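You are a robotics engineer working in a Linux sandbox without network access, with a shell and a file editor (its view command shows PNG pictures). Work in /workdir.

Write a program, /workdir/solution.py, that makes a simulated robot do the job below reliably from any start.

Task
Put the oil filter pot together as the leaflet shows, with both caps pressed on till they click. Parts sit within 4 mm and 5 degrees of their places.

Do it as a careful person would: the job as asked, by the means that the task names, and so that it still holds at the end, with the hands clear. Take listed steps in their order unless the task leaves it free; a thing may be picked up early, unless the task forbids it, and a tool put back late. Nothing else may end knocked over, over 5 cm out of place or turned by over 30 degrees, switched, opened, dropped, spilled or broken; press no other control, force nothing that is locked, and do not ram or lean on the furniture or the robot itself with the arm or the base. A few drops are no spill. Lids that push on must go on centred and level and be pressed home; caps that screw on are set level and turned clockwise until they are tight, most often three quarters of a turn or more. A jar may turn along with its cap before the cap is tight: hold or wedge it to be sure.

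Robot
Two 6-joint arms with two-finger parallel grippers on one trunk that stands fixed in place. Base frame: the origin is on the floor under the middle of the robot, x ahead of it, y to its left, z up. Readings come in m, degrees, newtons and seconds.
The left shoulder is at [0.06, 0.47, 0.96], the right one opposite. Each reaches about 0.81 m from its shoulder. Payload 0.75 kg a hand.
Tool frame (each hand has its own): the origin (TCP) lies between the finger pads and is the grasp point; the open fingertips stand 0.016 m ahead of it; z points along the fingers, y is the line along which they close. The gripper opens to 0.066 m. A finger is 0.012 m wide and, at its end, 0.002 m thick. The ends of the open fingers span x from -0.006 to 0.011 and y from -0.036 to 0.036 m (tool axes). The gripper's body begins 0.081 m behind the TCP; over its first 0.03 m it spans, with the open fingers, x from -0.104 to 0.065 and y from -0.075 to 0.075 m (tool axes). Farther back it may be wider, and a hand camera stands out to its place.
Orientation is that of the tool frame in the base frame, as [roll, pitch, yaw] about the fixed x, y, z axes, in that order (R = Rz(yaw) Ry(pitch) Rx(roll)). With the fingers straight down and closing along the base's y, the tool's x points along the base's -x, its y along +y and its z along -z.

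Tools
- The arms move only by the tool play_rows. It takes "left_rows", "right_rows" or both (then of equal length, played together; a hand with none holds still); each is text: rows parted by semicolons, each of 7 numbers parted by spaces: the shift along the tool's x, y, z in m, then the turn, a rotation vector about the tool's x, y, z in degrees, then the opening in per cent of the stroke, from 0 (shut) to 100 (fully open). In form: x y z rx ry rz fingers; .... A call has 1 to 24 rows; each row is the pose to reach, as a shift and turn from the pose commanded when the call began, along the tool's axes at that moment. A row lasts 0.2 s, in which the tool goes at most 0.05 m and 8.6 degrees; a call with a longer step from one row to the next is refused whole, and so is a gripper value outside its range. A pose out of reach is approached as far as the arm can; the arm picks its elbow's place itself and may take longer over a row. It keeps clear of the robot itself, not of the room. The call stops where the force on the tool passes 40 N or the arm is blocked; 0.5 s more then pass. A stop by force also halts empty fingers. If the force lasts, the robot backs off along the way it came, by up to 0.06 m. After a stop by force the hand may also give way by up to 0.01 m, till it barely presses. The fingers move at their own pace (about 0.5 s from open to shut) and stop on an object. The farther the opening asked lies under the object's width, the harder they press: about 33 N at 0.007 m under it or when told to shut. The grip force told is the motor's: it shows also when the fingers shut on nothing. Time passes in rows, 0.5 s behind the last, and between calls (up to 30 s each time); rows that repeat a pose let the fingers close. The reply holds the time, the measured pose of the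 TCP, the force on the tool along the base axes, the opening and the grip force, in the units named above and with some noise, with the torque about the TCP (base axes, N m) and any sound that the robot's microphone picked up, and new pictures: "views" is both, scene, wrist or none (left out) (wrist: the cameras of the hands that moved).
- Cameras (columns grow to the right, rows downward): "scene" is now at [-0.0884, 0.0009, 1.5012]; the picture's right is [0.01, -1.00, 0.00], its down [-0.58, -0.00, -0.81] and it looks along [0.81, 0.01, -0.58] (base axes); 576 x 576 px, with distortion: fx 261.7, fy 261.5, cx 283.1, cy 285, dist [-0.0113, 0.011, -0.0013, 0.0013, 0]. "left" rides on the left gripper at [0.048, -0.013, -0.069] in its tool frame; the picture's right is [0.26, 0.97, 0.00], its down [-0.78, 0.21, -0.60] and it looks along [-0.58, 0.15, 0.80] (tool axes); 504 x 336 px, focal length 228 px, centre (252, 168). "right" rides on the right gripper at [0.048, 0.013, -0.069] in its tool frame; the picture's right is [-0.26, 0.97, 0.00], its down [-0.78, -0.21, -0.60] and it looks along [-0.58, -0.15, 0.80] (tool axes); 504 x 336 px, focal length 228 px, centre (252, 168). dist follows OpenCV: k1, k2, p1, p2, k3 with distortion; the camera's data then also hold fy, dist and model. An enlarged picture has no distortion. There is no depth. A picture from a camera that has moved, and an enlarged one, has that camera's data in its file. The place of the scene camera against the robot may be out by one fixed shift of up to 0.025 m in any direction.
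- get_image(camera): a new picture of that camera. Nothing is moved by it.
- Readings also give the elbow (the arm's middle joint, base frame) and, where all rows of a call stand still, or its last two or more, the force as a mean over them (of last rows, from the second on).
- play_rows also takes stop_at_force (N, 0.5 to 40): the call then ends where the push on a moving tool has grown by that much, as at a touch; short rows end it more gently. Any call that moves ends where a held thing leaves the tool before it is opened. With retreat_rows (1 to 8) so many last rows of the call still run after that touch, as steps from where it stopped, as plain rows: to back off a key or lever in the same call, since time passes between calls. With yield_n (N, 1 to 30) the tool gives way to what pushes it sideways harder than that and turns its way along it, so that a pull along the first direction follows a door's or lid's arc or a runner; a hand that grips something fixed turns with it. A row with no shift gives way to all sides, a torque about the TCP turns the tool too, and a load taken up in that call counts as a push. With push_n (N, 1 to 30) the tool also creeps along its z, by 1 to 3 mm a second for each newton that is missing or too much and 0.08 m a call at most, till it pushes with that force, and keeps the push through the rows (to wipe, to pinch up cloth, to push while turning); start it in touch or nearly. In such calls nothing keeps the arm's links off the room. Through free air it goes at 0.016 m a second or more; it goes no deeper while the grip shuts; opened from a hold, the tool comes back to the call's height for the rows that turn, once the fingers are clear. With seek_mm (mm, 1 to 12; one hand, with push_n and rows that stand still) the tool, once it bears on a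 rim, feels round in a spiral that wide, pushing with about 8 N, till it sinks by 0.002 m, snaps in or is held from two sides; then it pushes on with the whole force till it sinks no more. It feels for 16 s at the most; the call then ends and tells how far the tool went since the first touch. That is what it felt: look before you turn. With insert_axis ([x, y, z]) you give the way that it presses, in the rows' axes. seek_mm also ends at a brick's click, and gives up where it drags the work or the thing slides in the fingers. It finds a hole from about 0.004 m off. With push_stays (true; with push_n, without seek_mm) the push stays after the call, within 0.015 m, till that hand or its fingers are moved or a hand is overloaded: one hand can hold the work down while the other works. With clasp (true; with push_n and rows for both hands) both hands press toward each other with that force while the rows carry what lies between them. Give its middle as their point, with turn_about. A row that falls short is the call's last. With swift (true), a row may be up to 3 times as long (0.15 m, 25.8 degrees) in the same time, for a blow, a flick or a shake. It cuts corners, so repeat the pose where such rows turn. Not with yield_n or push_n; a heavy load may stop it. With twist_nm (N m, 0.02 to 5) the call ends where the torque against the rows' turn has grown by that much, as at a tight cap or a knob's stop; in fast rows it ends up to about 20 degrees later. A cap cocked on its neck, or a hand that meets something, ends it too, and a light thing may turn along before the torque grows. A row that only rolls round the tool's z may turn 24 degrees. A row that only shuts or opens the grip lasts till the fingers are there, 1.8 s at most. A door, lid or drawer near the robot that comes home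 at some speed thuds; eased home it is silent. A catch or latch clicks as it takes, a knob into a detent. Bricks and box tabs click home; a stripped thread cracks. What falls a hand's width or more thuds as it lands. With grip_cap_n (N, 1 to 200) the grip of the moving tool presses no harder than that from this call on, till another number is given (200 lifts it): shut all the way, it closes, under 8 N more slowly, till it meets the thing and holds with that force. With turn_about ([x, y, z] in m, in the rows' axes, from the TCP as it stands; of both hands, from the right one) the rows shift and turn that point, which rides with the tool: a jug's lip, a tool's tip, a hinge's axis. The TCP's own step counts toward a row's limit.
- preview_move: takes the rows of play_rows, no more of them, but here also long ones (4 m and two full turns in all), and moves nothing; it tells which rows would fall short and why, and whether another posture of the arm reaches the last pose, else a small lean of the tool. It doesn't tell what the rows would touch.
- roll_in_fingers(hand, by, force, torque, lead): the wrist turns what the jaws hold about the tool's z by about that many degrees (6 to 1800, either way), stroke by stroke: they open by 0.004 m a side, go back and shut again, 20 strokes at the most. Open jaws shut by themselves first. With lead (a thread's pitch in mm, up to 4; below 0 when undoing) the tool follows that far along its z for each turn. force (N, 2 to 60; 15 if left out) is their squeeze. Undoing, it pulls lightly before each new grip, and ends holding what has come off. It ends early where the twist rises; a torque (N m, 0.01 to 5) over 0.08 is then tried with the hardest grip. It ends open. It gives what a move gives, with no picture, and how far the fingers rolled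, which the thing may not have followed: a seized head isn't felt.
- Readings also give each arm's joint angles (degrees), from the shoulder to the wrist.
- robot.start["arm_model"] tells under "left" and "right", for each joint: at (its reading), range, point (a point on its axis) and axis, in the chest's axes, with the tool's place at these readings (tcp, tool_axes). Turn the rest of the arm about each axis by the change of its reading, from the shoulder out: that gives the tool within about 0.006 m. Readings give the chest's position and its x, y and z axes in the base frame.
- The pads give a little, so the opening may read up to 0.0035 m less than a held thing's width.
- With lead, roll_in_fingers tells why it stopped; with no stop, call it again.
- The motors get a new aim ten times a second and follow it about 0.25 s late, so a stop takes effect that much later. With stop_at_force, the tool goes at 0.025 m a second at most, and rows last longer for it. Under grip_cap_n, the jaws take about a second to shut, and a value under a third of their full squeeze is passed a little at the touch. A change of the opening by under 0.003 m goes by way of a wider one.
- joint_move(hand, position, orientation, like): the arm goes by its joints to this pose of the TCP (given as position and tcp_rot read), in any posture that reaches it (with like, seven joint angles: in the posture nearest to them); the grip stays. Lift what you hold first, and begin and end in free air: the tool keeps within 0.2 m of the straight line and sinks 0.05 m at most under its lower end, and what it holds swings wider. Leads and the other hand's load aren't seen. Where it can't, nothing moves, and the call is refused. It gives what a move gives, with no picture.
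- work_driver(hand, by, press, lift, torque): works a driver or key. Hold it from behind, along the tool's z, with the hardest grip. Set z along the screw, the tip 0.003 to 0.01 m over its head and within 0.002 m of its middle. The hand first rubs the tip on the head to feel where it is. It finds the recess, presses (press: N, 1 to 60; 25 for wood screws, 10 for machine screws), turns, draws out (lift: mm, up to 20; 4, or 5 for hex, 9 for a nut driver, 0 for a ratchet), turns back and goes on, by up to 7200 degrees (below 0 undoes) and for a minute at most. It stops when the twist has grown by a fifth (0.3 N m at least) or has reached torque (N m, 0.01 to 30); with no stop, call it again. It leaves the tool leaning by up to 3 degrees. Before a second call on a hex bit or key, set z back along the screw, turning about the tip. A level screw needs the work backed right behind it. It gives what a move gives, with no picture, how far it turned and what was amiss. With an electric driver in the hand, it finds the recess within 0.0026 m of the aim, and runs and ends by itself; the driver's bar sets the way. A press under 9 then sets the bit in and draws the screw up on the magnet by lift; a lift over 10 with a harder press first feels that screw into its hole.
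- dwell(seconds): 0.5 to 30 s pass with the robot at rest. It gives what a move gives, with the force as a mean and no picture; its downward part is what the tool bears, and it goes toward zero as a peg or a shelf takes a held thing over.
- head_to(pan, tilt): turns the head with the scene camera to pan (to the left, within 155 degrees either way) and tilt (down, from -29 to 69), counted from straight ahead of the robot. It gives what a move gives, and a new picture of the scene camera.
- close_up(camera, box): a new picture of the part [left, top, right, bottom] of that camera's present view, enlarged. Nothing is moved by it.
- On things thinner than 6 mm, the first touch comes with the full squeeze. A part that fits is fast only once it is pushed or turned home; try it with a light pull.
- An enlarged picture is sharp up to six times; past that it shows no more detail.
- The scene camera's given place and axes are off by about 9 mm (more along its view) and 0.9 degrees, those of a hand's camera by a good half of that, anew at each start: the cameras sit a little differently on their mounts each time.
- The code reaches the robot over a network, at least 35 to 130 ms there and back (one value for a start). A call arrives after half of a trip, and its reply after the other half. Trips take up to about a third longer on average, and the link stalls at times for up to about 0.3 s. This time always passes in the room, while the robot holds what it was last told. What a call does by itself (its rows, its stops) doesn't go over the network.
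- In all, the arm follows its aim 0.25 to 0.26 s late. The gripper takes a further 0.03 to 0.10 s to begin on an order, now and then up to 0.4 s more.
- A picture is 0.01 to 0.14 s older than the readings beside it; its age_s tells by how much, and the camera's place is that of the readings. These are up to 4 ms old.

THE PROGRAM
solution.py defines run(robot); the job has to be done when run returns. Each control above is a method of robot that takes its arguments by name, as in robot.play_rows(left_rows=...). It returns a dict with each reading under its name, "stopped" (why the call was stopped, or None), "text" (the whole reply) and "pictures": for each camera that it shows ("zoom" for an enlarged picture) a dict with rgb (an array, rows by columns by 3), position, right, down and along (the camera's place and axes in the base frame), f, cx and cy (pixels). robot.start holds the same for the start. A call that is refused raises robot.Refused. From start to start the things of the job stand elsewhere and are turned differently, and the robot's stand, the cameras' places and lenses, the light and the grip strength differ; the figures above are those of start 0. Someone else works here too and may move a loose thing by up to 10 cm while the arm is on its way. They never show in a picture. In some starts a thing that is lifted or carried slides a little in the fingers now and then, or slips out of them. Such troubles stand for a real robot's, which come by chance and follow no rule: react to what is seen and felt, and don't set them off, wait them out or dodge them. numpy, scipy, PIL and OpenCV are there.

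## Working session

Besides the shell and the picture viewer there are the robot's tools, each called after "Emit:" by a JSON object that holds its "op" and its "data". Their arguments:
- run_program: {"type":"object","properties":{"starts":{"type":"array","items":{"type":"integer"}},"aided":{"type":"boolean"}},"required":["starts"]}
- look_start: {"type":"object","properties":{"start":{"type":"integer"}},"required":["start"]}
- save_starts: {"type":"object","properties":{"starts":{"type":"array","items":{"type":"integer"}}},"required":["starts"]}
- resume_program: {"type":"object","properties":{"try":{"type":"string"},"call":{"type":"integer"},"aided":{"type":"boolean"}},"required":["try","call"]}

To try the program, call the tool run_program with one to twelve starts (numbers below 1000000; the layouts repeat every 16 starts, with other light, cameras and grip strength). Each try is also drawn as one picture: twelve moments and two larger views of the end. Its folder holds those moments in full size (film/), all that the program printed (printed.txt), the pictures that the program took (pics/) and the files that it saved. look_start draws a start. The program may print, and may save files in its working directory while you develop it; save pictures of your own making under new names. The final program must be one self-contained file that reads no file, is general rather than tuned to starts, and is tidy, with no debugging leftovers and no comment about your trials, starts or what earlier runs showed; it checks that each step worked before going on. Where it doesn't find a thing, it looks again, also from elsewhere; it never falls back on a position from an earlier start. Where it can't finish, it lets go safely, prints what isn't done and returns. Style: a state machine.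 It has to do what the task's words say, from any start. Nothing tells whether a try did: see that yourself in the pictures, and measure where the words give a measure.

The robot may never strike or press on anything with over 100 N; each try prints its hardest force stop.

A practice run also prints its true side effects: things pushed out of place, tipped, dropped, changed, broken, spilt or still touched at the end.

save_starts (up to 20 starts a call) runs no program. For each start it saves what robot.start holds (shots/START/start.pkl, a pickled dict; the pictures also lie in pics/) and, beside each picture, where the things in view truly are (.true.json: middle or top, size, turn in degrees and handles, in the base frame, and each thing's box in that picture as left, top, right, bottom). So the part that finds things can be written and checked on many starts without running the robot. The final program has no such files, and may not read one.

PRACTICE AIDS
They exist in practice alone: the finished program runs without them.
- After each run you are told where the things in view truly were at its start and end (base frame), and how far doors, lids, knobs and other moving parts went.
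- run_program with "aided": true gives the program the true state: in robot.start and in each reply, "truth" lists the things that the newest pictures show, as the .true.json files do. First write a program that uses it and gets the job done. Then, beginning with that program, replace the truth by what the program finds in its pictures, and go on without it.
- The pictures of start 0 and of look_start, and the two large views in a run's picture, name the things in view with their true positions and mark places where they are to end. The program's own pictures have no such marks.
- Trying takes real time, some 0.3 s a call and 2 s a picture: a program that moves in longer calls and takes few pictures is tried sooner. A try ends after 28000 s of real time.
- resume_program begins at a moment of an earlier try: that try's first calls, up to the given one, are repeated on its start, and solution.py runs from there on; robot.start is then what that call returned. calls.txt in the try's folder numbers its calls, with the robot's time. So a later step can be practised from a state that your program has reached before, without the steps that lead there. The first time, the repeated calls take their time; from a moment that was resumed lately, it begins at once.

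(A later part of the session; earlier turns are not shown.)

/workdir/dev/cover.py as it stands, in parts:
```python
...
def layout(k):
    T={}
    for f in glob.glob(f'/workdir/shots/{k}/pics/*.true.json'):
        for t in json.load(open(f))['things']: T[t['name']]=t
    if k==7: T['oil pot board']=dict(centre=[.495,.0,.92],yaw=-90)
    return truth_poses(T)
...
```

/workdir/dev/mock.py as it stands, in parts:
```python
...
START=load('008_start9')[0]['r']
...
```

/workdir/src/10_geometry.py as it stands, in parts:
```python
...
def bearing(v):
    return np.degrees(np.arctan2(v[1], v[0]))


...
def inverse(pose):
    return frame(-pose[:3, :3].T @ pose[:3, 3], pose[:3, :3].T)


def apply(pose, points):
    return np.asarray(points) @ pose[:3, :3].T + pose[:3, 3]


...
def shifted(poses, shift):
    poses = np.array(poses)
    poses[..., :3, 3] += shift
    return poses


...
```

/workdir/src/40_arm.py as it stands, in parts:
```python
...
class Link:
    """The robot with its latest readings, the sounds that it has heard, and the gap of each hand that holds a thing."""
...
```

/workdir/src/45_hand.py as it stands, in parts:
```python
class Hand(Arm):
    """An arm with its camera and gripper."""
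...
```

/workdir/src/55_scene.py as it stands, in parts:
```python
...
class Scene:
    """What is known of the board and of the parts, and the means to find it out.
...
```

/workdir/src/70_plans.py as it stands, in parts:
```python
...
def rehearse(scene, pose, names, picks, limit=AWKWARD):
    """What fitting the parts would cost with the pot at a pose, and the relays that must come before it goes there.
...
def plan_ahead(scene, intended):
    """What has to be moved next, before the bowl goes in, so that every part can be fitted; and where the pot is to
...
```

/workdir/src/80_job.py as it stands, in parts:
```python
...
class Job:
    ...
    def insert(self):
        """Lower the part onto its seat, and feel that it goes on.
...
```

```bash
cd /workdir; cat src/10_geometry.py src/25_leaflet.py src/60_routes.py src/45_hand.py
```

```text
from collections import Counter
from copy import copy
from dataclasses import dataclass
from enum import Enum, auto
from functools import lru_cache, reduce
from itertools import product

import cv2
import numpy as np
from scipy.optimize import least_squares
from scipy.spatial.transform import Rotation

MM = 0.001
UP = np.array([0.0, 0.0, 1.0])
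COUNTER_Z, BOARD_Z = 0.914, 0.926


# ---------------------------------------------------------------- geometry

def unit(v):
    return v / np.linalg.norm(v, axis=-1, keepdims=True)


def turn(vector):
    """Rotation matrix of a rotation vector in degrees."""
    return Rotation.from_rotvec(np.array(vector, float), degrees=True).as_matrix()


def turn_vector(matrix):
    return Rotation.from_matrix(matrix).as_rotvec(degrees=True)


def about_z(angle):
    c, s = np.cos(np.radians(angle)), np.sin(np.radians(angle))
    return np.array([[c, -s, 0], [s, c, 0], [0, 0, 1]])


def about_y(angle):
    c, s = np.cos(np.radians(angle)), np.sin(np.radians(angle))
    return np.array([[c, 0, s], [0, 1, 0], [-s, 0, c]])


def turn_onto(a, b):
    """The smallest rotation that takes direction a to direction b."""
    axis = np.cross(a, b)
    sine = np.linalg.norm(axis)
    return turn(axis / sine * np.degrees(np.arctan2(sine, a @ b))) if sine > 1e-9 else np.eye(3)


def angle_between(a, b):
    return np.degrees(np.arctan2(np.linalg.norm(np.cross(a, b)), a @ b))


def bearing(v):
    return np.degrees(np.arctan2(v[1], v[0]))


def heading(angle):
    return about_z(angle)[:, 0]


def wrap(angle):
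    return (angle + 180) % 360 - 180


def frame(position=(0, 0, 0), rotation=None):
    pose = np.eye(4)
    pose[:3, 3] = position
    if rotation is not None:
        pose[:3, :3] = rotation
    return pose


def inverse(pose):
    return frame(-pose[:3, :3].T @ pose[:3, 3], pose[:3, :3].T)


def apply(pose, points):
    return np.asarray(points) @ pose[:3, :3].T + pose[:3, 3]


def apply_each(poses, points):
    return points @ poses[:, :3, :3].transpose(0, 2, 1) + poses[:, None, :3, 3]


def into(pose, points):
    """Many points in a pose's frame, quickly and in single precision."""
    back = inverse(pose).astype(np.float32)
    return (back[:3, :3] @ points.T + back[:3, 3:]).T


def shifted(poses, shift):
    poses = np.array(poses)
    poses[..., :3, 3] += shift
    return poses


def raised(pose, height):
    return shifted(pose, UP * height)


def blend(a, b, share):
    """The pose that lies the given share of the way from a to b."""
    rotation = turn(share * turn_vector(b[:3, :3] @ a[:3, :3].T)) @ a[:3, :3]
    return frame(a[:3, 3] + share * (b[:3, 3] - a[:3, 3]), rotation)


def separation(a, b):
    """Distance and angle between two poses."""
    return np.linalg.norm(a[:3, 3] - b[:3, 3]), np.linalg.norm(turn_vector(a[:3, :3] @ b[:3, :3].T))


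def span(limit, step):
    count = int(round(limit / step))
    return np.arange(-count, count + 1) * step


def lattice(*axes):
    return np.stack(np.meshgrid(*axes, indexing='ij'), -1).reshape(-1, len(axes))


def sample_line(a, b, count):
    """Points along a line, with its direction at each."""
    a, b = np.asarray(a, float), np.asarray(b, float)
    return a + (np.arange(count)[:, None] + 0.5) / count * (b - a), np.tile(unit(b - a), (count, 1))


def join(pieces):
    return tuple(np.concatenate(column) for column in zip(*pieces))


def circle(radius, height, count):
    angles = np.linspace(0, 2 * np.pi, count, endpoint=False)
    return np.column_stack([radius * np.cos(angles), radius * np.sin(angles), np.full(count, height)])


def box_distance(points, box):
    """At least how far points lie outside a box, which is given by its bounds along each axis."""
    return reduce(np.maximum, [np.abs(points[..., k] - float(a + b) / 2) - float(b - a) / 2 for k, (a, b) in enumerate(box)])


def level_distance(a, b):
    return np.linalg.norm(a[:2, 3] - b[:2, 3])


def tilt_of(pose):
    return angle_between(pose[:3, 2], UP)


# ---------------------------------------------------------------- the leaflet: what goes where, in which order

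@dataclass(frozen=True)
class Seat:
    """The part that takes another, and how much play that one has on it. Heights are those of its foot above the pot's
    foot, in mm: when it is home, when it first could touch, and the highest from which it may slide home by itself."""
    host: str
    play: float
    home: float
    entry: float
    release: float = None
    out: float = 0


SEATS = {
    'bowl': Seat('pot', 8, 55.5, 124.5),
    'support disc': Seat('bowl', 3.5, 59.5, 107.8, 100),
    'felt ring': Seat('bowl', 3.5, 68.5, 107.8, 100),
    'cartridge': Seat('bowl', 3.5, 78.5, 107.8, 100),
    'clamp cap': Seat('bowl', 3.2, 97, 107.8),
    'strainer': Seat('bowl', 5, 114, 127.5),
    'lid': Seat('strainer', 1.8, 123.4, 130.5),
    'spout cap': Seat('spout', 2, 102, SPOUT_TOP, out=SPOUT_OUT),
}
LARGE = ('pot', 'bowl', 'strainer', 'lid')
SMALL = ('support disc', 'felt ring', 'cartridge', 'clamp cap', 'spout cap')
CAPS = ('clamp cap', 'spout cap')
# How far above its entry a part is brought in, in mm.
HEADROOM = 20


def home_height(name):
    return SEATS[name].home if name in SEATS else 0


def seat_pose(pot, name, height=None):
    return pot @ frame(np.array([SEATS[name].out, 0, SEATS[name].home if height is None else height]) * MM)


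# ---------------------------------------------------------------- keeping clear, and choosing where to look from

# Boxes in the board's frame: the counter and the board, both a little low so that fingertips may come near them,
# then the room kept for the low and the tall things behind the board and for the leaflet beside it.
ROOM = np.array([[(-0.14, 1), (-2, 2), (-1, COUNTER_Z - BOARD_Z - 0.004)],
                 [(-0.1, 0.1), (-0.47, 0.47), (-1, -0.004)],
                 [(0.175, 1), (-2, 2), (-1, 0.015)],
                 [(0.27, 1), (-2, 2), (-1, 0.35)],
                 [(-0.1, 0.13), (-1, -0.505), (-1, 0.26)]])


def clearance(scene, hand, tools, gap, bodies, load=None):
    """How far a hand, its forearm and its load stay from the room and from the bodies, at each of the tool poses."""
    shape = hand_shape(round(gap / MM))
    skin = np.vstack([shape.skin] + ([apply(load.in_hand, SHAPES[load.name].skin)] if load else []))
    padding = np.r_[shape.padding, np.zeros(len(skin) - len(shape.skin)), np.full(6, 0.035)]
    tools = np.asarray(tools)
    points = np.hstack([apply_each(tools, skin), np.linspace(hand.elbow(tools), hand.wrist(tools), 6, axis=1)])
    x, y, z = points = np.ascontiguousarray(points.reshape(-1, 3).T, np.float32)
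    bounds, local = list(zip(points.min(1), points.max(1))), into(scene.board, points.T)
    distance = reduce(np.minimum, [box_distance(local, box) for box in ROOM])
    for body, pose in bodies:
        middle, reach = apply(pose, body.middle), float(body.ball + FAR)
        if box_distance(middle, bounds) < reach:
            x0, y0, z0 = middle.tolist()
            near = np.flatnonzero((x - x0) ** 2 + (y - y0) ** 2 + (z - z0) ** 2 < reach ** 2)
            margin = 0.012 if isinstance(body, HandShape) else 0.0
            distance[near] = np.minimum(distance[near], body.distance(into(pose, points.take(near, 1).T)) - margin)
    return np.minimum((distance.reshape(len(tools), -1) - padding).min(1), FAR)


def lifted(hand, pose, height):
    """The joints for a pose so much higher, drawn in toward the shoulder as far as the reach demands."""
    pose = raised(pose, height)
    inward = unit((hand.shoulder - pose[:3, 3]) * [1, 1, 0])
    poses = np.array([shifted(pose, pull * inward) for pull in sorted(span(0.2, 0.01), key=abs)])
    poses = poses[hand.leeway(poses) > 1]
    return hand.joints_for(poses[0]) if len(poses) else None


def sidestep(scene, hand, pose, bodies, load=None):
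    """A pose itself if there is room to rise from it, else the one beside it that has the most."""
    shifts = np.vstack([np.zeros(3), circle(0.02, 0, 12), circle(0.04, 0, 12)])
    shifts = shifts[(hand.leeway(np.array([shifted(pose, shift) for shift in shifts])) > 1) | ~shifts.any(1)]
    steps = [(0.5, 0)] + [(1, height) for height in np.arange(0, 0.14, 0.015)]
    tools = [shifted(pose, share * shift + UP * height) for shift in shifts for share, height in steps]
    rooms = clearance(scene, hand, tools, hand.gap if load else hand.opening, bodies, load).reshape(len(shifts), -1)
    merits = np.minimum(rooms.min(1), 0.012) + np.minimum(rooms[:, :2].min(1), 0.008) - 0.1 * np.linalg.norm(shifts, axis=1)
    return shifted(pose, shifts[merits.argmax()])


def route(scene, hand, goal, bodies, load=None):
    """The lowest way to a pose that keeps clear of the bodies, as its corners' joints, and by how much it does.

    It rises from the one end, goes across and sinks to the other; if need be, with a step aside at the ends.
    """
    ends, heights = [hand.pose, goal], (0, 0.04, 0.08, 0.13, 0.19, 0.26)
    gap = hand.gap if load else hand.opening
    at_ends = clearance(scene, hand, ends, gap, bodies, load)

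    @lru_cache(maxsize=None)
    def corner(end, aside, height):
        if height:
            return lifted(hand, hand.true_pose(corner(end, aside, 0)), height)
        return hand.joints_for(sidestep(scene, hand, ends[end], bodies, load) if aside else ends[end])

    @lru_cache(maxsize=None)
    def spare(first, second):
        a, b = corner(*first), corner(*second)
        if a is None or b is None:
            return -np.inf
        tools = [hand.true_pose(joints) for joints in np.linspace(a, b, int(np.abs(a - b).max() / 3) + 5)]
        from_ends = np.array([[separation(tool, end)[0] for end in ends] for tool in tools])
        rooms = clearance(scene, hand, tools, gap, bodies, load)
        wanted = np.minimum((at_ends + 0.2 * from_ends).min(1), 0.022) - 0.003
        return (rooms - wanted + 3 * np.minimum(rooms - np.minimum(wanted, 0.004), 0)).min()

    best, most = None, -np.inf
    for aside, (up, down) in product((0, 1), sorted(product(heights, heights), key=lambda pair: sum(pair) + max(pair))):
        way = list(dict.fromkeys([(0, 0, 0), (0, aside, 0), (0, aside, up), (1, aside, down), (1, aside, 0), (1, 0, 0)]))
        least = min(map(spare, way, way[1:]))
        if least > most + 0.001:
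            best, most = [corner(*place) for place in way[1:]], least
        if most >= -0.001:
            break
    return best, most


def visible_from(hand, tools, points, bodies):
    """For each tool pose, which points the hand's camera would see."""
    lens = hand.lens()
    local = np.array([apply(inverse(tool), points) for tool in tools])
    seen = lens.shows(lens.project(local)) & lens.frames(lens.project(local), 15)
    eyes = np.broadcast_to(np.array([apply(tool, lens.eye) for tool in tools])[:, None], local.shape)
    for body, pose in bodies:
        back = inverse(pose)
        seen[seen] = ~body.blocks(apply(back, np.broadcast_to(points, local.shape)[seen]), apply(back, eyes[seen]),
                                  0.5 * MM, 3 * MM)
    return seen


def viewpoint(scene, hand, points, weights, handy, taken=()):
    """The free tool pose from which a hand's camera sees these points best, near a handy one if it can be.

    taken holds bodies that aren't there yet. Gives the pose's merit, the pose, and which of the points it sees.
    """
    target, partner = np.average(points, 0, weights), scene.partner(hand)
    ray = hand.mount[:3, :3] @ unit(np.array([0, -0.25, 1]))
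    tools = np.array([frame(target - rotation @ (distance * ray + hand.mount[:3, 3]), rotation)
                      for rotation in map(tool_rotation, *lattice(range(0, 360, 15), range(-30, 51, 10)).T)
                      for distance in (0.18, 0.23, 0.28, 0.34, 0.44)] + [handy])
    tools = tools[hand.leeway(tools) > np.r_[np.full(len(tools) - 1, 4), 0]]
    if len(tools):
        tools = tools[clearance(scene, hand, tools, STROKE, [*scene.others(), *partner.bodies, *taken]) > 0.015]
    if not len(tools):
        return -np.inf, None, None
    seen = visible_from(hand, tools, points, scene.sure_others() + partner.bodies)
    rays = target - apply_each(tools, hand.mount[None, :3, 3])[:, 0]
    distances, angles = np.array([separation(tool, handy) for tool in tools]).T
    merits = seen @ weights / weights.sum() - 0.8 * np.linalg.norm(rays, axis=1) - 1.5 * (unit(rays)[:, 2] + 0.7) ** 2 \
        - 0.2 * distances - 0.0004 * angles + 0.08 * (distances == 0)
    best = merits.argmax()
    return merits[best], tools[best], seen[best]


class Hand(Arm):
    """An arm with its camera and gripper."""

    FOCAL, PICTURE = 227.5, np.array([504, 336])

    @property
    def bodies(self):
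        pose = self.pose
        elbow = self.elbow(pose)
        return [(hand_shape(round(self.gap / MM)), pose),
                (FOREARM_SHAPE, frame(elbow, turn_onto(UP, unit(self.wrist(pose) - elbow))))]

    def lens(self):
        """What the camera takes in between the open fingers, in the tool frame."""
        lens = Lens(self.FOCAL, self.PICTURE / 2, self.PICTURE, self.mount)
        for piece in finger_pieces(STROKE):
            lens.hide(piece)
        return lens

    def look(self, points=None, margin=12):
        """A picture, enlarged to these points if there are any."""
        half = self.PICTURE / 2
        if points is not None:
            pixels = np.clip(self.lens().project(apply(inverse(self.pose), points)), 0, self.PICTURE)
            half = half * np.clip(((np.ptp(pixels, axis=0) / 2 + margin) / half).max(), 1 / 6, 1)
        if half[1] > 0.45 * self.PICTURE[1]:
            return self.view_of(self.link.call('get_image', camera=self.side)['pictures'][self.side])
        half = np.ceil(half[1] / 2) * np.array([3, 2])
        middle = np.rint(np.clip((pixels.min(0) + pixels.max(0)) / 2, half, self.PICTURE - half))
        return self.close_up([int(n) for n in (*(middle - half), *(middle + half))])

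    def close_up(self, box):
        return self.view_of(self.link.call('close_up', camera=self.side, box=box)['pictures']['zoom'])

    def view_of(self, picture):
        joints = self.solve(camera_pose(picture) @ inverse(self.given_mount))
        view = View(picture, self.true_pose(joints) @ self.mount, self, joints)
        for piece in finger_pieces(self.gap):
            view.hide(apply(view.tool, piece))
        return view

    def find_fingers(self, view, known):
        """Place the camera on the hand by where it sees the open fingertips. Tells whether it saw them."""
        points, tangents = finger_outline(STROKE)
        view.pose, view.hidden[:] = self.mount, 0
        start = np.eye(4)
        if not known:
            shifts = lattice(span(0.021, 0.0015), span(0.015, 0.0015), span(0.027, 0.0015))
            start = frame(shifts[view.edge_scores(points, tangents, shifts, 2).argmax()])

        def outline(pose):
            shown = view.shows(view.project(apply(pose, points)))
            return points[shown], tangents[shown], shown.mean()

        fit = fit_outline(view, outline, start, np.eye(4), [0.01] * 6, [5, 4, 3, 2, 2])
        if fit.support > 0.6:
            self.mount = inverse(fit.pose) @ self.mount
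        return fit.support > 0.6
```

```bash
cd /workdir; grep -n "PLAN\|MOCK\|== CHOOSE\|Trouble" /tmp/mock13_11.txt | head -50; cat dev/cover.py | head -40; cat dev/lib.py | head -30
```

```text
9:12 == CHOOSE 1
10:12 PLAN bowl left True 3.2 lean 20 [488. 129. 982.]
13:13    MOCK moved bowl [  2. -43.   0.]
21:14 == CHOOSE 13
22:14 PLAN bowl left True 3.2 lean 20 [488. 129. 982.]
53:28 == CHOOSE 26
54:28 PLAN support disc left True 4.3 lean 15 [ 490.  130. 1022.]
57:29    MOCK moved support disc [ 42. -36.   0.]
65:30 == CHOOSE 28
66:30 PLAN support disc left True 4.4 lean 15 [ 490.  130. 1022.]
90:46 == CHOOSE 29
91:46 PLAN felt ring left True 3.9 lean 15 [ 490.  130. 1022.]
94:47    MOCK moved felt ring [-65.  67.   0.]
102:48 == CHOOSE 29
103:48 PLAN felt ring left True 4.1 lean 15 [ 490.  130. 1022.]
127:62 == CHOOSE 30
128:62 PLAN cartridge left True 4.1 lean 15 [ 490.  130. 1020.]
131:63    MOCK moved cartridge [-55.  68.   0.]
139:64 == CHOOSE 30
140:64 PLAN cartridge left True 4.1 lean 15 [ 490.  130. 1020.]
164:77 == CHOOSE 31
from lib import *
import json
NAMES={'pot':'oil filter pot','bowl':'filter bowl','support disc':'support disc','felt ring':'felt filter ring','cartridge':'charcoal cartridge','clamp cap':'clamp cap','strainer':'mesh strainer','lid':'oil pot lid','spout cap':'spout cap','board':'oil pot board'}
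def truth_poses(T):
    out={}
    for n,t in NAMES.items():
        if t not in T: continue
        t=T[t]; c=np.array(t['centre'])
        if n=='board': out[n]=frame([*c[:2],BOARD_Z],about_z(t['yaw']+90)); continue
        R=np.eye(3)
        if n=='pot': R=about_z(t['yaw']+180); c=c+R[:,0]*.0023
        if t['tilt']:
            bx=T['oil pot board']['centre'][0] if 'oil pot board' in T else T['oil filter pot']['centre'][0]
            R=about_y(t['tilt']*np.sign(c[0]-bx)); out[n]=frame(c-R[:,2]*SHAPES[n].height/2,R)
        else: out[n]=frame([*c[:2],t['foot_top_z'][0]],R)
    return out
def layout(k):
    T={}
    for f in glob.glob(f'/workdir/shots/{k}/pics/*.true.json'):
        for t in json.load(open(f))['things']: T[t['name']]=t
    if k==7: T['oil pot board']=dict(centre=[.495,.0,.92],yaw=-90)
    return truth_poses(T)
if __name__=='__main__':
    class Rb: start=load('008_start9')[0]['r']
    LY=[layout(k) for k in range(16)]; rng=np.random.default_rng(0)
    for side,names,count in (('left',('pot','bowl'),5),('right',('pot','strainer','lid'),4)):
        h=Hand(Rb,side); pic=Rb.start['pictures'][side]; v=h.view_of(pic,STROKE)
        cands=[]
        while len(cands)<260:
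            p=np.array([rng.uniform(.28,.58),rng.uniform(.05,.65) if side=='left' else rng.uniform(-.3,.0),rng.uniform(1.14,1.22)]).round(2); az=int(rng.integers(-18,18)*10); le=int(rng.integers(-5,7)*5)
            P=frame(p,tool_rotation(az,le)); j=h.joints_for(P)
            if h.leeway(P)>8 and abs(j[5])<150 and (side=='left' or p[1]>-.24 or p[2]>1.2): cands.append((*p,az,le))
        cells=[];big=[]
        for c in cands:
            v.pose=frame(c[:3],tool_rotation(*c[3:]))@h.mount; a=[];b=[]
            for Ly in LY:
                B=Ly['board']; g=apply(B,lattice(span(.13,.043),np.arange(-.08,.46,.045),[.005])); g=g[(g[:,1]>.04)&(np.linalg.norm((g-Ly['pot'][:3,3])[:,:2],axis=1)>.1)&(np.linalg.norm((g-Ly['bowl'][:3,3])[:,:2],axis=1)>.11)]
                if side=='left':
                    ok=unhidden(v,g,[(SHAPES[n],Ly[n]) for n in('pot','bowl')])&(np.linalg.norm(g-v.eye,axis=1)<.45)
                    for d in ((.02,0,0),(-.02,0,0),(0,.02,0),(0,-.02,0)): ok&=v.shows(v.project(g+d))
import glob,pickle,sys,os,time
for f in sorted(glob.glob('/workdir/src/*.py')): exec(compile(open(f).read(),f,'exec'))
def note(*a): print(*a)
def sketch(*a): pass
def load(run):
    d=glob.glob(f'/workdir/runs/{run}*')[0]
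    L=pickle.load(open(d+'/log.pkl','rb'))
    for e in L:
        for p in (e['r'].get('pictures') or {}).values():
            if 'png' in p: p['rgb']=cv2.imdecode(p.pop('png'),1)
    return L
def sv(f,im): cv2.imwrite(f,im[...,::-1])
def dots(v,Xs,k=1,col=(0,255,0),im=None):
    if im is None: im=cv2.resize(v.rgb,None,fx=k,fy=k,interpolation=cv2.INTER_CUBIC)
    for X in Xs:
        for u in (v.project(X)+.5)*k-.5:
            if np.all(np.abs(u)<5000): cv2.circle(im,(int(u[0]*16),int(u[1]*16)),10,col,-1,cv2.LINE_AA,4)
    return im
def tile(ims,cols,w=None):
    if w: ims=[cv2.resize(i,(w,int(i.shape[0]*w/i.shape[1])),interpolation=cv2.INTER_AREA) for i in ims]
    H=max(i.shape[0] for i in ims); W=max(i.shape[1] for i in ims)
    M=np.zeros((H*((len(ims)+cols-1)//cols),W*cols,3),np.uint8)
    for k,i in enumerate(ims): M[(k//cols)*H:(k//cols)*H+i.shape[0],(k%cols)*W:(k%cols)*W+i.shape[1]]=i
    return M
np.set_printoptions(suppress=True,linewidth=200,legacy='1.25')
```

```bash
cd /workdir; cat src/40_arm.py src/55_scene.py
```

```text
# ---------------------------------------------------------------- the arms

UPPER_ARM, FOREARM, WRIST_TO_TCP, CRANK = 0.3059, 0.3, 0.1997, 11.31
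STROKE = 0.066
DEAD_BAND = np.array([0.08, 0.65, 0.25, 0.05, 0.12, 0.05])
JOINT_LIMITS = np.array([(-172, -100, CRANK + 20, -172, 5, -172), (172, 68, 170, 172, 124, 172)])


def tool_rotation(azimuth, lean):
    """Fingers down, leaning toward the azimuth, with the camera on the opposite side."""
    return about_z(azimuth) @ about_y(180 - lean)


class Trouble(Exception):
    """The job can't go on."""


class Dropped(Exception):
    """A hand has lost what it held."""


class Link:
    """The robot with its latest readings, the sounds that it has heard, and the gap of each hand that holds a thing."""

    def __init__(self, robot):
        self.robot, self.readings = robot, robot.start
        self.sounds, self.holds = [], {}

    def call(self, control, **arguments):
        try:
            reply = getattr(self.robot, control)(**arguments)
        except self.robot.Refused as refusal:
            raise Trouble(f'the robot refused a call: {refusal}') from refusal
        self.sounds += str(reply.get('heard', '')).split(', ')
        return reply

    def play(self, **arguments):
        self.readings = self.call('play_rows', **arguments)
        if any(self.readings[f'{side}_finger_gap'] < gap / 2 for side, gap in self.holds.items()):
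            self.holds.clear()
            raise Dropped
        return self.readings['stopped']

    @property
    def clicked(self):
        """Whether a cap has clicked on, and has not popped off since."""
        return [sound for sound in ['pop', *self.sounds] if sound in ('snap', 'click', 'pop')][-1] != 'pop'


class Arm:
    """One arm. Poses are true ones: the errors of the joint readings and of the camera's mount are allowed for."""

    def __init__(self, link, side):
        self.link, self.side = link, side
        self.sign = -1 if side == 'left' else 1
        self.shoulder = np.array([0.06, -0.47 * self.sign, 0.96])
        self.given_mount = inverse(self.reading) @ camera_pose(link.readings['pictures'][side])
        self.mount = self.given_mount
        self.errors = np.zeros(9)
        self.slack = np.zeros(6)
        self.opening = STROKE

    # -- kinematics

    def forward(self, joints):
        """The tool's pose at these joint angles."""
        waist = about_z(self.sign * joints[0])
        elbow = self.shoulder + waist @ about_y(joints[1] + CRANK)[:, 2] * UPPER_ARM
        forearm = waist @ about_y(joints[1] + joints[2])
        tool = forearm @ about_z(self.sign * joints[3]) @ about_y(joints[4]) @ about_z(self.sign * joints[5])
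        return frame(elbow + forearm[:, 2] * FOREARM + tool[:, 2] * WRIST_TO_TCP, tool)

    def solve(self, poses):
        """Joint angles for tool poses; out of reach, the elbow comes out straight."""
        x, y, z = np.moveaxis(self.wrist(poses) - self.shoulder, -1, 0)
        length = np.minimum(np.sqrt(x * x + y * y + z * z), UPPER_ARM + FOREARM - 1e-6)
        waist, line = np.arctan2(y, x), np.arctan2(np.hypot(x, y), z)
        upper, fore = (np.arccos(np.clip((a * a + length ** 2 - b * b) / (2 * a * length), -1, 1))
                       for a, b in ((UPPER_ARM, FOREARM), (FOREARM, UPPER_ARM)))
        ahead, side, up = np.moveaxis(poses[..., :3, :3], (-2, -1), (0, 1))
        ahead, side = np.cos(waist) * ahead + np.sin(waist) * side, np.cos(waist) * side - np.sin(waist) * ahead
        c, s = np.cos(line + fore), np.sin(line + fore)
        across, along = c * ahead - s * up, s * ahead + c * up
        angles = np.stack([self.sign * waist, line - upper, upper + fore, self.sign * np.arctan2(side[2], across[2]),
                           np.arccos(np.clip(along[2], -1, 1)), self.sign * np.arctan2(along[1], -along[0])], -1)
        return np.degrees(angles) + [0, -CRANK, CRANK, 0, 0, 0]

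    @staticmethod
    def wrist(poses):
        return poses[..., :3, 3] - WRIST_TO_TCP * poses[..., :3, 2]

    def elbow(self, poses):
        waist, shoulder = np.radians(self.solve(poses)[..., :2] * [self.sign, 1] + [0, CRANK]).T
        upper = np.stack([np.sin(shoulder) * np.cos(waist), np.sin(shoulder) * np.sin(waist), np.cos(shoulder)], -1)
        return self.shoulder + UPPER_ARM * upper

    def true_pose(self, joints, errors=None):
        errors = self.errors if errors is None else errors
        return shifted(self.forward(joints + errors[:6]), errors[6:])

    def joints_for(self, poses):
        """The joint readings at which the tool truly has these poses."""
        return self.solve(shifted(poses, -self.errors[6:])) - self.errors[:6]

    def leeway(self, poses):
        """How many degrees the joints stay inside their limits at these poses; none with the wrist over the shoulder."""
        joints = self.joints_for(poses)
        stretch = joints[..., 2] + min(self.errors[2], 0) - JOINT_LIMITS[0, 2]
        out = np.linalg.norm((self.wrist(poses) - self.shoulder)[..., :2], axis=-1)
        return np.minimum.reduce([(joints - JOINT_LIMITS[0]).min(-1), (JOINT_LIMITS[1] - joints).min(-1), stretch,
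                                  (out - 0.08) * 300])

    # -- readings

    @property
    def reading(self):
        angles = np.delete(self.link.readings[f'{self.side}_joint angles'], 2)
        return frame(self.link.readings[f'{self.side}_position'], self.forward(angles)[:3, :3])

    @property
    def joints(self):
        return self.solve(self.reading)

    @property
    def pose(self):
        return self.true_pose(self.joints)

    @property
    def gap(self):
        return self.link.readings[f'{self.side}_finger_gap']

    @property
    def holding(self):
        return self.side in self.link.holds

    # -- motion. Friction holds a joint still while its command crosses a dead band. slack tells at which side of
    # -- that band each command stands, so that a command that turns round is led across it at once.

    def play(self, steps, **options):
        """Play these poses, given from the commanded one, as rows. Tells why the call was stopped, if it was."""
        rows = [' '.join(f'{n:.5f}' for n in (*step[:3, 3], *turn_vector(step[:3, :3]), 100 * self.opening / STROKE))
                for step in steps]
        return self.link.play(**{f'{self.side}_rows': '; '.join(rows)}, **options)

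    def track(self, way, **options):
        """Lead the joints through these readings, one row each."""
        last = self.joints
        commanded = self.forward(last + DEAD_BAND * self.slack)
        for first in range(0, len(way), 24):
            base, steps = inverse(commanded), []
            for joints in way[first:first + 24]:
                moves = np.abs(joints - last) > 0.1
                self.slack, last = np.where(moves, np.sign(joints - last), self.slack), np.where(moves, joints, last)
                commanded = self.forward(joints + DEAD_BAND * self.slack)
                steps.append(base @ commanded)
            if self.play(steps, **options):
                break
        return self.link.readings['stopped']

    def swing(self, corners):
        """Move the joints evenly from one set of readings to the next."""
        rows, shares = [], np.linspace(0, 1, 40)
        for a, b in zip([self.joints, *corners], corners):
            way = [self.forward(a + share * (b - a)) for share in shares]
            time = np.cumsum([0] + [max(d / 0.033, angle / 6) + 1e-6 for d, angle in map(separation, way, way[1:])])
            rows += [a + share * (b - a) for share in np.interp(np.linspace(0, time[-1], int(time[-1]) + 3), time, shares)]
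        return self.track(rows[1:] + rows[-1:])

    def slide(self, goal, speed=0.06, **options):
        """Move the tool along a straight line."""
        start = self.pose
        distance, angle = separation(start, goal)
        count = int(np.ceil(max(distance / (0.2 * speed), angle / 4, 2)))
        rows = [self.joints_for(blend(start, goal, (k + 1) / count)) for k in range(count)]
        return self.track(rows + rows[-1:], **options)

    def settle(self, goal, within=1.0 * MM, tries=8):
        """Move the tool to a pose near by, and correct it till it is there."""
        for _ in range(tries):
            off = self.pose[:3, 3] - goal[:3, 3]
            if (np.linalg.norm(off * [1, 1, 0.3]) < within and separation(self.pose, goal)[1] < 1.2) or self.slide(goal):
                break

    def nudge(self, point, shift):
        """Shift a point that rides with the tool sideways by the wrist's joints alone, which stick the least."""
        joints, on_tool, steps = self.joints, apply(inverse(self.pose), point), np.eye(6)[3:5]
        effect = np.array([apply(self.true_pose(joints + step), on_tool) - point for step in steps])[:, :2]
        change = np.linalg.solve(effect @ effect.T + (0.7 * MM) ** 2 * np.eye(2), effect @ shift[:2]) @ steps
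        return self.track([joints + change / 2] + [joints + change] * 2)

    def push(self, direction, force, seconds):
        """Press in a direction with some force."""
        axis = [float(n) for n in direction @ self.pose[:3, :3]]
        return self.play([np.eye(4)] * int(seconds / 0.2), push_n=force, insert_axis=axis)

    def open(self, opening=STROKE):
        self.link.holds.pop(self.side, None)
        self.opening = opening
        self.play([np.eye(4)])

    def grip(self, width):
        """Shut the fingers. Tells whether they hold something of about this width."""
        self.opening = 0
        self.play([np.eye(4)])
        if max(width - 5 * MM, width / 4) < self.gap < width + 4 * MM:
            self.link.holds[self.side] = self.gap
        return self.holding


# ---------------------------------------------------------------- the scene

class Scene:
    """What is known of the board and of the parts, and the means to find it out.

    fitted lists the parts that are in place. The pose of a lost part only tells where it was last.
    """

    def __init__(self, hands):
        self.hands = hands
        self.poses, self.fitted, self.lost = {}, [], set()
        self.board, self.wood, self.surveyed = None, {}, []

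    @property
    def pending(self):
        return [name for name in SEATS if name not in self.fitted]

    @property
    def crown(self):
        """The uppermost large part of the pot as it stands."""
        return [name for name in ['pot', *self.fitted] if name in LARGE][-1]

    def partner(self, hand):
        return next(other for other in self.hands if other is not hand)

    def place(self, name):
        return self.poses[name][:3, 3]

    @property
    def unsure(self):
        return self.lost.union(self.fitted if 'pot' in self.lost else ())

    def others(self, *names):
        return [((ROAMING if name in self.unsure else SHAPES)[name], pose)
                for name, pose in self.poses.items() if name not in names]

    def sure_others(self, *names):
        return self.others(*names, *self.unsure)

    def before(self, view, *names):
        """What may stand before these parts in a view."""
        return self.sure_others(*names) + view.bystanders

    def put(self, name, pose):
        self.poses[name] = pose
        self.lost.discard(name)
        self.poses.update({part: seat_pose(self.poses['pot'], part) for part in self.fitted})

    def fit(self, name):
        self.fitted.append(name)
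        self.put(name, seat_pose(self.poses['pot'], name))

    def supposing(self, name, pose):
        """A copy of the scene with one part elsewhere."""
        scene = copy(self)
        scene.poses, scene.fitted, scene.lost = dict(self.poses), list(self.fitted), set(self.lost)
        scene.put(name, pose)
        return scene

    # -- the first survey

    def find_large(self, views):
        """Find the large parts, and calibrate the arms on them."""
        rough = [s for view in views for name in LARGE for s in rough_sightings(view, name)]
        stands = {}
        while rough:
            def company(seed):
                near = [s for s in rough if s.name == seed.name and level_distance(s.pose, seed.pose) < 0.06]
                return list({s.view: s for s in sorted(near, key=lambda s: s.score)}.values())[::-1]
            group = max(map(company, rough), key=lambda group: sum(s.score ** 3 for s in group))
            stands[group[0].name] = group
            rough = [s for s in rough if s.name not in stands and level_distance(s.pose, group[0].pose) > 0.1]
        for reach in (7, 4, None):
            stands = {name: group for name, group in stands.items() if group}
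            if not stands:
                return
            places = calibrate(self.hands, list(stands.values()))
            self.poses = {name: frame(place) for name, place in zip(stands, places)}
            for view in views:
                view.pose = view.hand.true_pose(view.joints) @ view.hand.mount
            if reach:
                stands = {name: self.sightings(views, name, reach) for name in stands}

    def sightings(self, views, name, reach):
        found, pose = [], self.poses[name]
        others = [(BODIES[other], p) for other, p in self.poses.items() if other != name]
        for view in views:
            if np.linalg.norm(pose[:3, 3] - view.eye) < SIGHT + 0.05:
                fit = settle_on_edges(view, BODIES[name], pose, pose, [0.02] * 3 + [6, 6, 1], others, reach)
                if fit.support > 0.55 and fit.seen > 0.45:
                    found.append(Sighting(view, name, fit))
        return found

    def find_spout(self, views, habit=0.0):
        """Turn the pot's model until spout and handle lie where the pictures show them, the one red and the other not.

        habit is what it counts for that the pot has kept its turn.
        """
        shape, angles = SHAPES['pot'], np.arange(0, 360, 2)
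        spout, handle = (sample_line(a, b, 8)[0] for a, b, _ in shape.tubes[1::2])
        scores = habit * np.exp(-(wrap(angles - bearing(self.poses['pot'][:, 0])) / 12) ** 2)
        for view in (view for view in views if np.linalg.norm(self.place('pot') - view.eye) < SIGHT + 0.05):
            crown = self.poses[self.crown]
            fit = refine(view, BODIES[self.crown], crown, 0.008, 0.5, self.before(view, self.crown))
            place = self.place('pot') + (fit.pose - crown)[:3, 3] * (fit.support > 0.55 and fit.seen > 0.4)
            others = self.before(view, 'pot') + [(BODIES['pot'], frame(place))]
            for k, angle in enumerate(angles):
                pose = frame(place, about_z(angle))
                points, tangents = join(side_lines(shape.tubes, apply(inverse(pose), view.eye), 0.006))
                points = apply(pose, np.vstack([spout, handle, points]))
                free = unhidden(view, points, others)
                wrong = is_red(view.rgb[view.index(view.project(points[:16]))].T.astype(float)) != (np.arange(16) < 8)
                scores[k] -= 0.03 * np.sum(wrong & free[:16])
                if free[16:].any():
                    scores[k] += free[16:].mean() * view.edge_scores(
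                        points[16:][free[16:]], tangents[free[16:]] @ pose[:3, :3].T, np.zeros((1, 3)), 1)[0]
        note('spout', angles[scores.argmax()], scores.max().round(2), scores[np.abs(wrap(angles - angles[scores.argmax()])) > 20].max().round(2))
        self.put('pot', frame(self.place('pot'), about_z(angles[scores.argmax()])))

    def find_board(self, views):
        """Lay the board's rectangle where it is brighter inside than just outside, on both sides."""
        cell, best = 0.0025, -np.inf
        across, along = span(0.25, cell), span(0.75, 4 * cell)
        wide, long, strip = int(2 * BOARD_HALF[0] / cell), int(2 * BOARD_HALF[1] / 4 / cell), 6
        for yaw in span(3, 0.5):
            origin = frame((*self.place('pot')[:2], BOARD_Z), about_z(yaw))
            light = top_view(views, apply(origin, lattice(across, along, [0]))).reshape(len(across), -1)
            sides, ends = steps_in(light, strip), steps_in(light.T, 3).T
            sides = cv2.boxFilter(sides, -1, (long, 1), normalize=False)
            ends = cv2.boxFilter(ends, -1, (1, wide), normalize=False) / 4
            near, far = np.roll(sides, wide // 2, 0), -np.roll(sides, -wide // 2, 0)
            scores = near + far + 2 * np.minimum(near, far) + 2 * (np.roll(ends, long // 2, 1) - np.roll(ends, -long // 2, 1))
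            scores[np.abs(across) > 0.1] = scores[:, np.abs(along) > 0.2] = -np.inf
            if scores.max() > best:
                i, j = np.unravel_index(scores.argmax(), scores.shape)
                best, self.board = scores.max(), origin @ frame((across[i], along[j], 0))

    def learn_colours(self, views):
        """The board's colour in each camera is the measure for all others."""
        points = apply(self.board, lattice(span(0.085, 0.017), span(0.45, 0.015), [0]))
        for hand in self.hands:
            colours = [view.colours(points[unhidden(view, points, self.others())]) for view in views if view.hand is hand]
            self.wood[hand.side] = np.median(np.vstack(colours), 0) + 1

    def chances(self, name, spots):
        """How likely a lost part is at each spot: near where it was last, or where the first pictures didn't reach."""
        chances = 0.02 + 0.05 * (np.abs(apply(inverse(self.board), spots)[:, 0]) < 0.16)
        if name in self.poses:
            away = np.linalg.norm((spots - self.place(name))[:, :2], axis=1)
            return chances + np.interp(away, (0.02, 0.05, 0.11, 0.15), (8, 1, 1, 0))
        for view in self.surveyed:
            chances[unhidden(view, spots, self.sure_others()) & (np.linalg.norm(spots - view.eye, axis=1) < SIGHT)] *= 0.5
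        return chances

    # -- loose parts

    def resting_places(self, name, step, around=None, radius=None):
        """The ways a part can lie, as (rotation, feet): flat on board or counter, or aslant on the board's edge.

        A part that is fitted goes wherever the pot can.
        """
        shape, height = (BODIES['pot'], home_height(name) * MM) if name in self.fitted else (BODIES[name], 0)
        if around is None:
            feet = work_area(step, [BOARD_Z])
        else:
            feet = lattice(around[0] + span(radius, step), around[1] + span(radius, step), [BOARD_Z])
        out = (np.abs(apply(inverse(self.board), feet)[:, :2]) - BOARD_HALF).max(1)
        ways = [(np.eye(3), np.vstack([feet[out < 0.008],
                                       feet[out > shape.foot_radius - 0.01] - UP * (BOARD_Z - COUNTER_Z)]))]
        for side in (1, -1):
            for tilt in (15, 20, 26, 33, 41) if name in SMALL else (6, 8, 11):
                angle = np.radians(tilt)
                out = (BOARD_Z - COUNTER_Z) / np.tan(angle) - shape.foot_radius * np.cos(angle)
                if -0.004 < out < shape.foot_radius:
                    feet = lattice(side * (BOARD_HALF[0] + out + span(0.009, step)), span(BOARD_HALF[1], step),
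                                   [COUNTER_Z - BOARD_Z + shape.foot_radius * np.sin(angle)])
                    ways.append((self.board[:3, :3] @ about_y(side * tilt), apply(self.board, feet)))
        for rotation, feet in ways:
            feet = feet[apply(inverse(self.board), feet)[:, 0] > -0.145]
            if around is not None:
                feet = feet[np.linalg.norm(feet[:, :2] - around[:2], axis=1) < radius]
            for other, pose in self.sure_others(name):
                feet = feet[other.distance(apply(inverse(pose), feet + UP * 0.008)) > 0.5 * min(shape.radius, 0.03)]
            if len(feet):
                yield rotation, feet + rotation[:, 2] * height

    def recognise(self, view, name, around=None, radius=None):
        """The fits of a part in a view that have its outline and its colour, the best first."""
        shape, others = BODIES[name], self.before(view, name)
        view = view if around is None else view.coarse(around, shape.ripple)
        pixel = 0.0015 if around is None else view.pixel_size(around)
        step = float(np.clip(5 * pixel, 0.001, 0.003))
        slack = int(np.clip(round(0.6 * step / pixel), 1, 4))
        poses, scores = [], []
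        for rotation, feet in self.resting_places(name, step, around, radius):
            feet, score = sweep(view, shape, feet, rotation, slack)
            best = peaks(feet, score, 5, shape.radius / 2)
            poses += [frame(feet[i], rotation) for i in best]
            scores += list(score[best])
        poses = [poses[i] for i in peaks(np.reshape(poses, (-1, 4, 4))[:, :3, 3], np.array(scores), 5, 0.003)]
        fits = [refine(view, shape, pose, 0.007, 2, others) if name in LARGE else
                settle_on_edges(view, shape, pose, pose, [0.004, 0.004, 0.002, 2.5, 2.5, 1], others, 2 * slack + 2)
                for pose in poses]
        return sorted((fit for fit in fits if self.accepts(view, name, fit)), key=lambda fit: -fit.score)

    def pinpoint(self, view, name, pose):
        """A part's pose in a view that shows closely where it is expected; None if it isn't there."""
        poses = [fit.pose for fit in self.recognise(view, name, pose[:3, 3], 0.02)[:1]] + [pose]
        fits = [refine(view, BODIES[name], start, 0.005, 1.5, self.before(view, name)) for start in poses]
        fits = [fit for fit in fits if fit.support > 0.55 and self.accepts(view, name, fit)]
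        if not fits:
            return None
        found = max(fits, key=lambda fit: fit.score).pose
        return frame(found[:3, 3], turn_onto(pose[:3, 2], found[:3, 2]) @ pose[:3, :3])

    def accepts(self, view, name, fit):
        return fit.support > 0.45 and fit.least > 0.2 and fit.seen > 0.4 and self.looks_like(view, name, fit.pose)

    def looks_like(self, view, name, pose):
        paint = paint_of(view, name, pose, self.before(view, name))
        if paint is None:
            return name == 'pot'
        if name in LARGE:
            return is_red(paint[0]) == (name in ('pot', 'lid'))
        (red, green, blue), speckle = paint[0] / self.wood[view.hand.side], paint[1]
        if speckle > 0.25:
            return name == 'support disc' and blue > red
        return {'felt ring': green > 0.85 and blue > red,
                'cartridge': green < 0.85 and blue > red,
                'clamp cap': red > 0.7 and blue < 0.75 * red and green > 0.45 * red,
                'spout cap': green < 0.9 and blue > 0.9 * red}.get(name, False)

    def find_small(self, views, name):
        """Put a small part where the most views agree on it. It counts as lost unless they show it clearly."""
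        fits, most = [], 0.0
        for view in views:
            fits.append(self.recognise(view, name))
            for fit in (fit for group in fits for fit in group):
                votes = 0.01 * fit.score + sum(
                    max([other.score ** 3 for other in group if level_distance(other.pose, fit.pose) < 0.012], default=0)
                    for group in fits)
                if votes > most:
                    best, most = fit, votes
            if most > 1:
                break
        if most > 0.1:
            self.poses[name] = best.pose
        if most < 0.35:
            self.lost.add(name)
        note('votes', name, len(fits), round(most, 2))


def top_view(views, points):
    """The mean logarithm of the brightness with which the views show these points; nan where none does."""
    total, count = np.zeros(len(points)), np.zeros(len(points))
    for view in views:
        pixels = view.project(points)
        shown = view.shows(pixels) & (np.linalg.norm(points - view.eye, axis=1) < SIGHT + 0.1)
        total[shown] += np.log(view.rgb[view.index(pixels[shown])][:, 1] + 20.0)
        count += shown
    return np.where(count > 0, total / np.maximum(count, 1), np.nan)


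def steps_in(light, strip):
    """How much brighter the strip after each row is than the strip before it."""
    rise = sum(np.roll(light, -k, 0) - np.roll(light, k, 0) for k in range(1, strip + 1)) / strip
    return np.clip(np.nan_to_num(rise), -0.6, 0.6)
```

```bash
cd /workdir/dev; cat > pa.py <<'E'
# pa.py K seeds: what plan_ahead makes of a layout under noise
from mock import *
import mock,lib
def setup(T,board,seed,err=1):
    class Rb: start=START
    rng=np.random.default_rng(seed); link=Link(Rb); hands=[Hand(link,s) for s in('left','right')]
    for h in hands: h.errors=np.r_[rng.normal(0,[1,1.5,1.5,1,1,1]),np.zeros(3)]*err
    sc=Scene(hands); sc.board=board; sc.poses={n:shifted(P,rng.normal(0,.0012,3)*[1,1,0]) for n,P in T.items()}
    return sc
if __name__=='__main__':
  for a in sys.argv[1:]:
    k,_,n=a.partition(':')
    for seed in range(int(n or 1)):
        T=layout(int(k)); board=T.pop('board'); sc=setup(T,board,seed); t=time.time()
        names=sc.pending; here=rehearse(sc,sc.poses['pot'],names,None)[0]
        plan,goal=plan_ahead(sc,None)
        print(k,seed,'here %.1f'%here,names[0],plan and (plan.name,round(plan.cost,1)),goal is not None and (goal[:2,3]*1000).round(),'%.0fs'%(time.time()-t),flush=True)
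E
export OMP_NUM_THREADS=1 OPENBLAS_NUM_THREADS=1; python3 pa.py 13:6; python3 - <<'E'
import sys; sys.path.insert(0,'/workdir/dev')
from cover import *
for k in range(16):
    T=layout(k); B=T['board']
    print(k,'board',(B[:2,3]*1000).round(),round(bearing(B[:,0]),1),'potyaw',round(bearing(T['pot'][:,0])),{n[:4]:(apply(inverse(B),P[:3,3])[:2]*1000).round().astype(int).tolist() for n,P in T.items() if n!='board'})
E
```

```text
13 0 here inf clamp cap None False 11s
13 1 here inf clamp cap ('support disc', 4.9) [507. 305.] 12s
13 2 here inf clamp cap ('support disc', 4.9) [507. 304.] 14s
13 3 here inf clamp cap None False 13s
13 4 here inf clamp cap None False 15s
13 5 here inf clamp cap None False 16s
0 board [495. -30.] 0.0 potyaw 90 {'pot': [15, 0], 'bowl': [17, 448], 'supp': [-32, 237], 'felt': [110, 296], 'cart': [-69, 318], 'clam': [127, 126], 'stra': [-8, -234], 'lid': [37, -401], 'spou': [-112, 141]}
1 board [445.  20.] 0.0 potyaw 90 {'pot': [15, 0], 'bowl': [-55, 424], 'supp': [-85, 163], 'felt': [85, 321], 'cart': [94, 411], 'clam': [88, 191], 'stra': [-25, -225], 'lid': [-5, -425], 'spou': [123, 113]}
2 board [393.  80.] 0.0 potyaw 90 {'pot': [15, -1], 'bowl': [-48, 408], 'supp': [112, 345], 'felt': [47, 239], 'cart': [-48, 265], 'clam': [110, 38], 'stra': [-1, -218], 'lid': [-3, -390], 'spou': [89, 174]}
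3 board [445. 120.] 0.0 potyaw 90 {'pot': [15, 0], 'bowl': [12, 463], 'supp': [-58, 273], 'felt': [72, 327], 'cart': [117, 248], 'clam': [7, 324], 'stra': [0, -218], 'lid': [-41, -404], 'spou': [-99, 76]}
4 board [455.  74.] 1.0 potyaw 91 {'pot': [15, 0], 'bowl': [-15, 411], 'supp': [116, 175], 'felt': [72, 273], 'cart': [6, 183], 'stra': [-54, -217], 'lid': [2, -390], 'spou': [-94, 1]}
5 board [450.  32.] -1.0 potyaw 89 {'pot': [15, 0], 'bowl': [7, 418], 'supp': [103, 188], 'felt': [80, 295], 'cart': [-75, 300], 'clam': [24, 178], 'stra': [0, -218], 'lid': [-29, -409], 'spou': [16, 240]}
6 board [452. 124.] 1.0 potyaw 91 {'pot': [15, 0], 'bowl': [-45, 408], 'supp': [-98, -71], 'felt': [88, 271], 'cart': [82, 406], 'clam': [112, 196], 'stra': [1, -218], 'lid': [2, -390], 'spou': [-72, 256]}
7 board [495.   0.] 0.0 potyaw -136 {'pot': [-14, 5], 'bowl': [67, 390], 'supp': [-67, 384], 'felt': [51, 272], 'cart': [-69, 277], 'clam': [-53, 189], 'stra': [13, -219], 'lid': [-3, -403], 'spou': [12, 170]}
8 board [455. -32.] 1.0 potyaw 91 {'pot': [15, 0], 'bowl': [60, 437], 'supp': [-14, 175], 'felt': [35, 265], 'cart': [-74, 359], 'clam': [106, 277], 'stra': [-1, -218], 'lid': [-2, -390], 'spou': [69, 161]}
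9 board [395. 120.] 0.0 potyaw 90 {'pot': [15, 0], 'bowl': [35, 455], 'supp': [-84, 199], 'felt': [127, 1], 'cart': [-93, -33], 'clam': [3, 290], 'stra': [0, -218], 'lid': [-26, -413], 'spou': [114, 261]}
10 board [490.  93.] 0.0 potyaw 90 {'pot': [15, 0], 'bowl': [27, 430], 'supp': [63, 179], 'felt': [3, 262], 'cart': [-91, 176], 'clam': [-103, -1], 'stra': [25, -206], 'lid': [-49, -397], 'spou': [122, 29]}
11 board [388. 119.] 0.0 potyaw 90 {'pot': [15, -1], 'bowl': [-51, 412], 'supp': [40, 180], 'felt': [50, 265], 'cart': [-50, 265], 'clam': [135, 289], 'stra': [-1, -218], 'lid': [-2, -390], 'spou': [-112, 177]}
12 board [395. 120.] 0.0 potyaw 13 {'pot': [-1, -29], 'bowl': [24, 422], 'supp': [100, 103], 'felt': [50, 265], 'cart': [-89, 274], 'clam': [128, 193], 'stra': [42, -220], 'lid': [6, -381], 'spou': [115, 274]}
13 board [545. 120.] 0.0 potyaw -56 {'pot': [-56, 10], 'bowl': [-46, 448], 'supp': [-90, 196], 'felt': [86, 256], 'cart': [-10, 259], 'clam': [120, 14], 'stra': [0, -218], 'lid': [-45, -406], 'spou': [42, 176]}
14 board [439. -20.] 0.0 potyaw 90 {'pot': [15, 0], 'bowl': [63, 401], 'supp': [-49, 175], 'felt': [110, 249], 'cart': [-49, 265], 'clam': [-69, 329], 'stra': [-2, -218], 'lid': [30, -402], 'spou': [118, 172]}
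15 board [445. 120.] 0.0 potyaw 90 {'pot': [15, 0], 'bowl': [30, 461], 'supp': [-93, 131], 'felt': [85, 234], 'cart': [-84, 268], 'stra': [0, -218], 'lid': [0, -390], 'spou': [-89, -22]}
```

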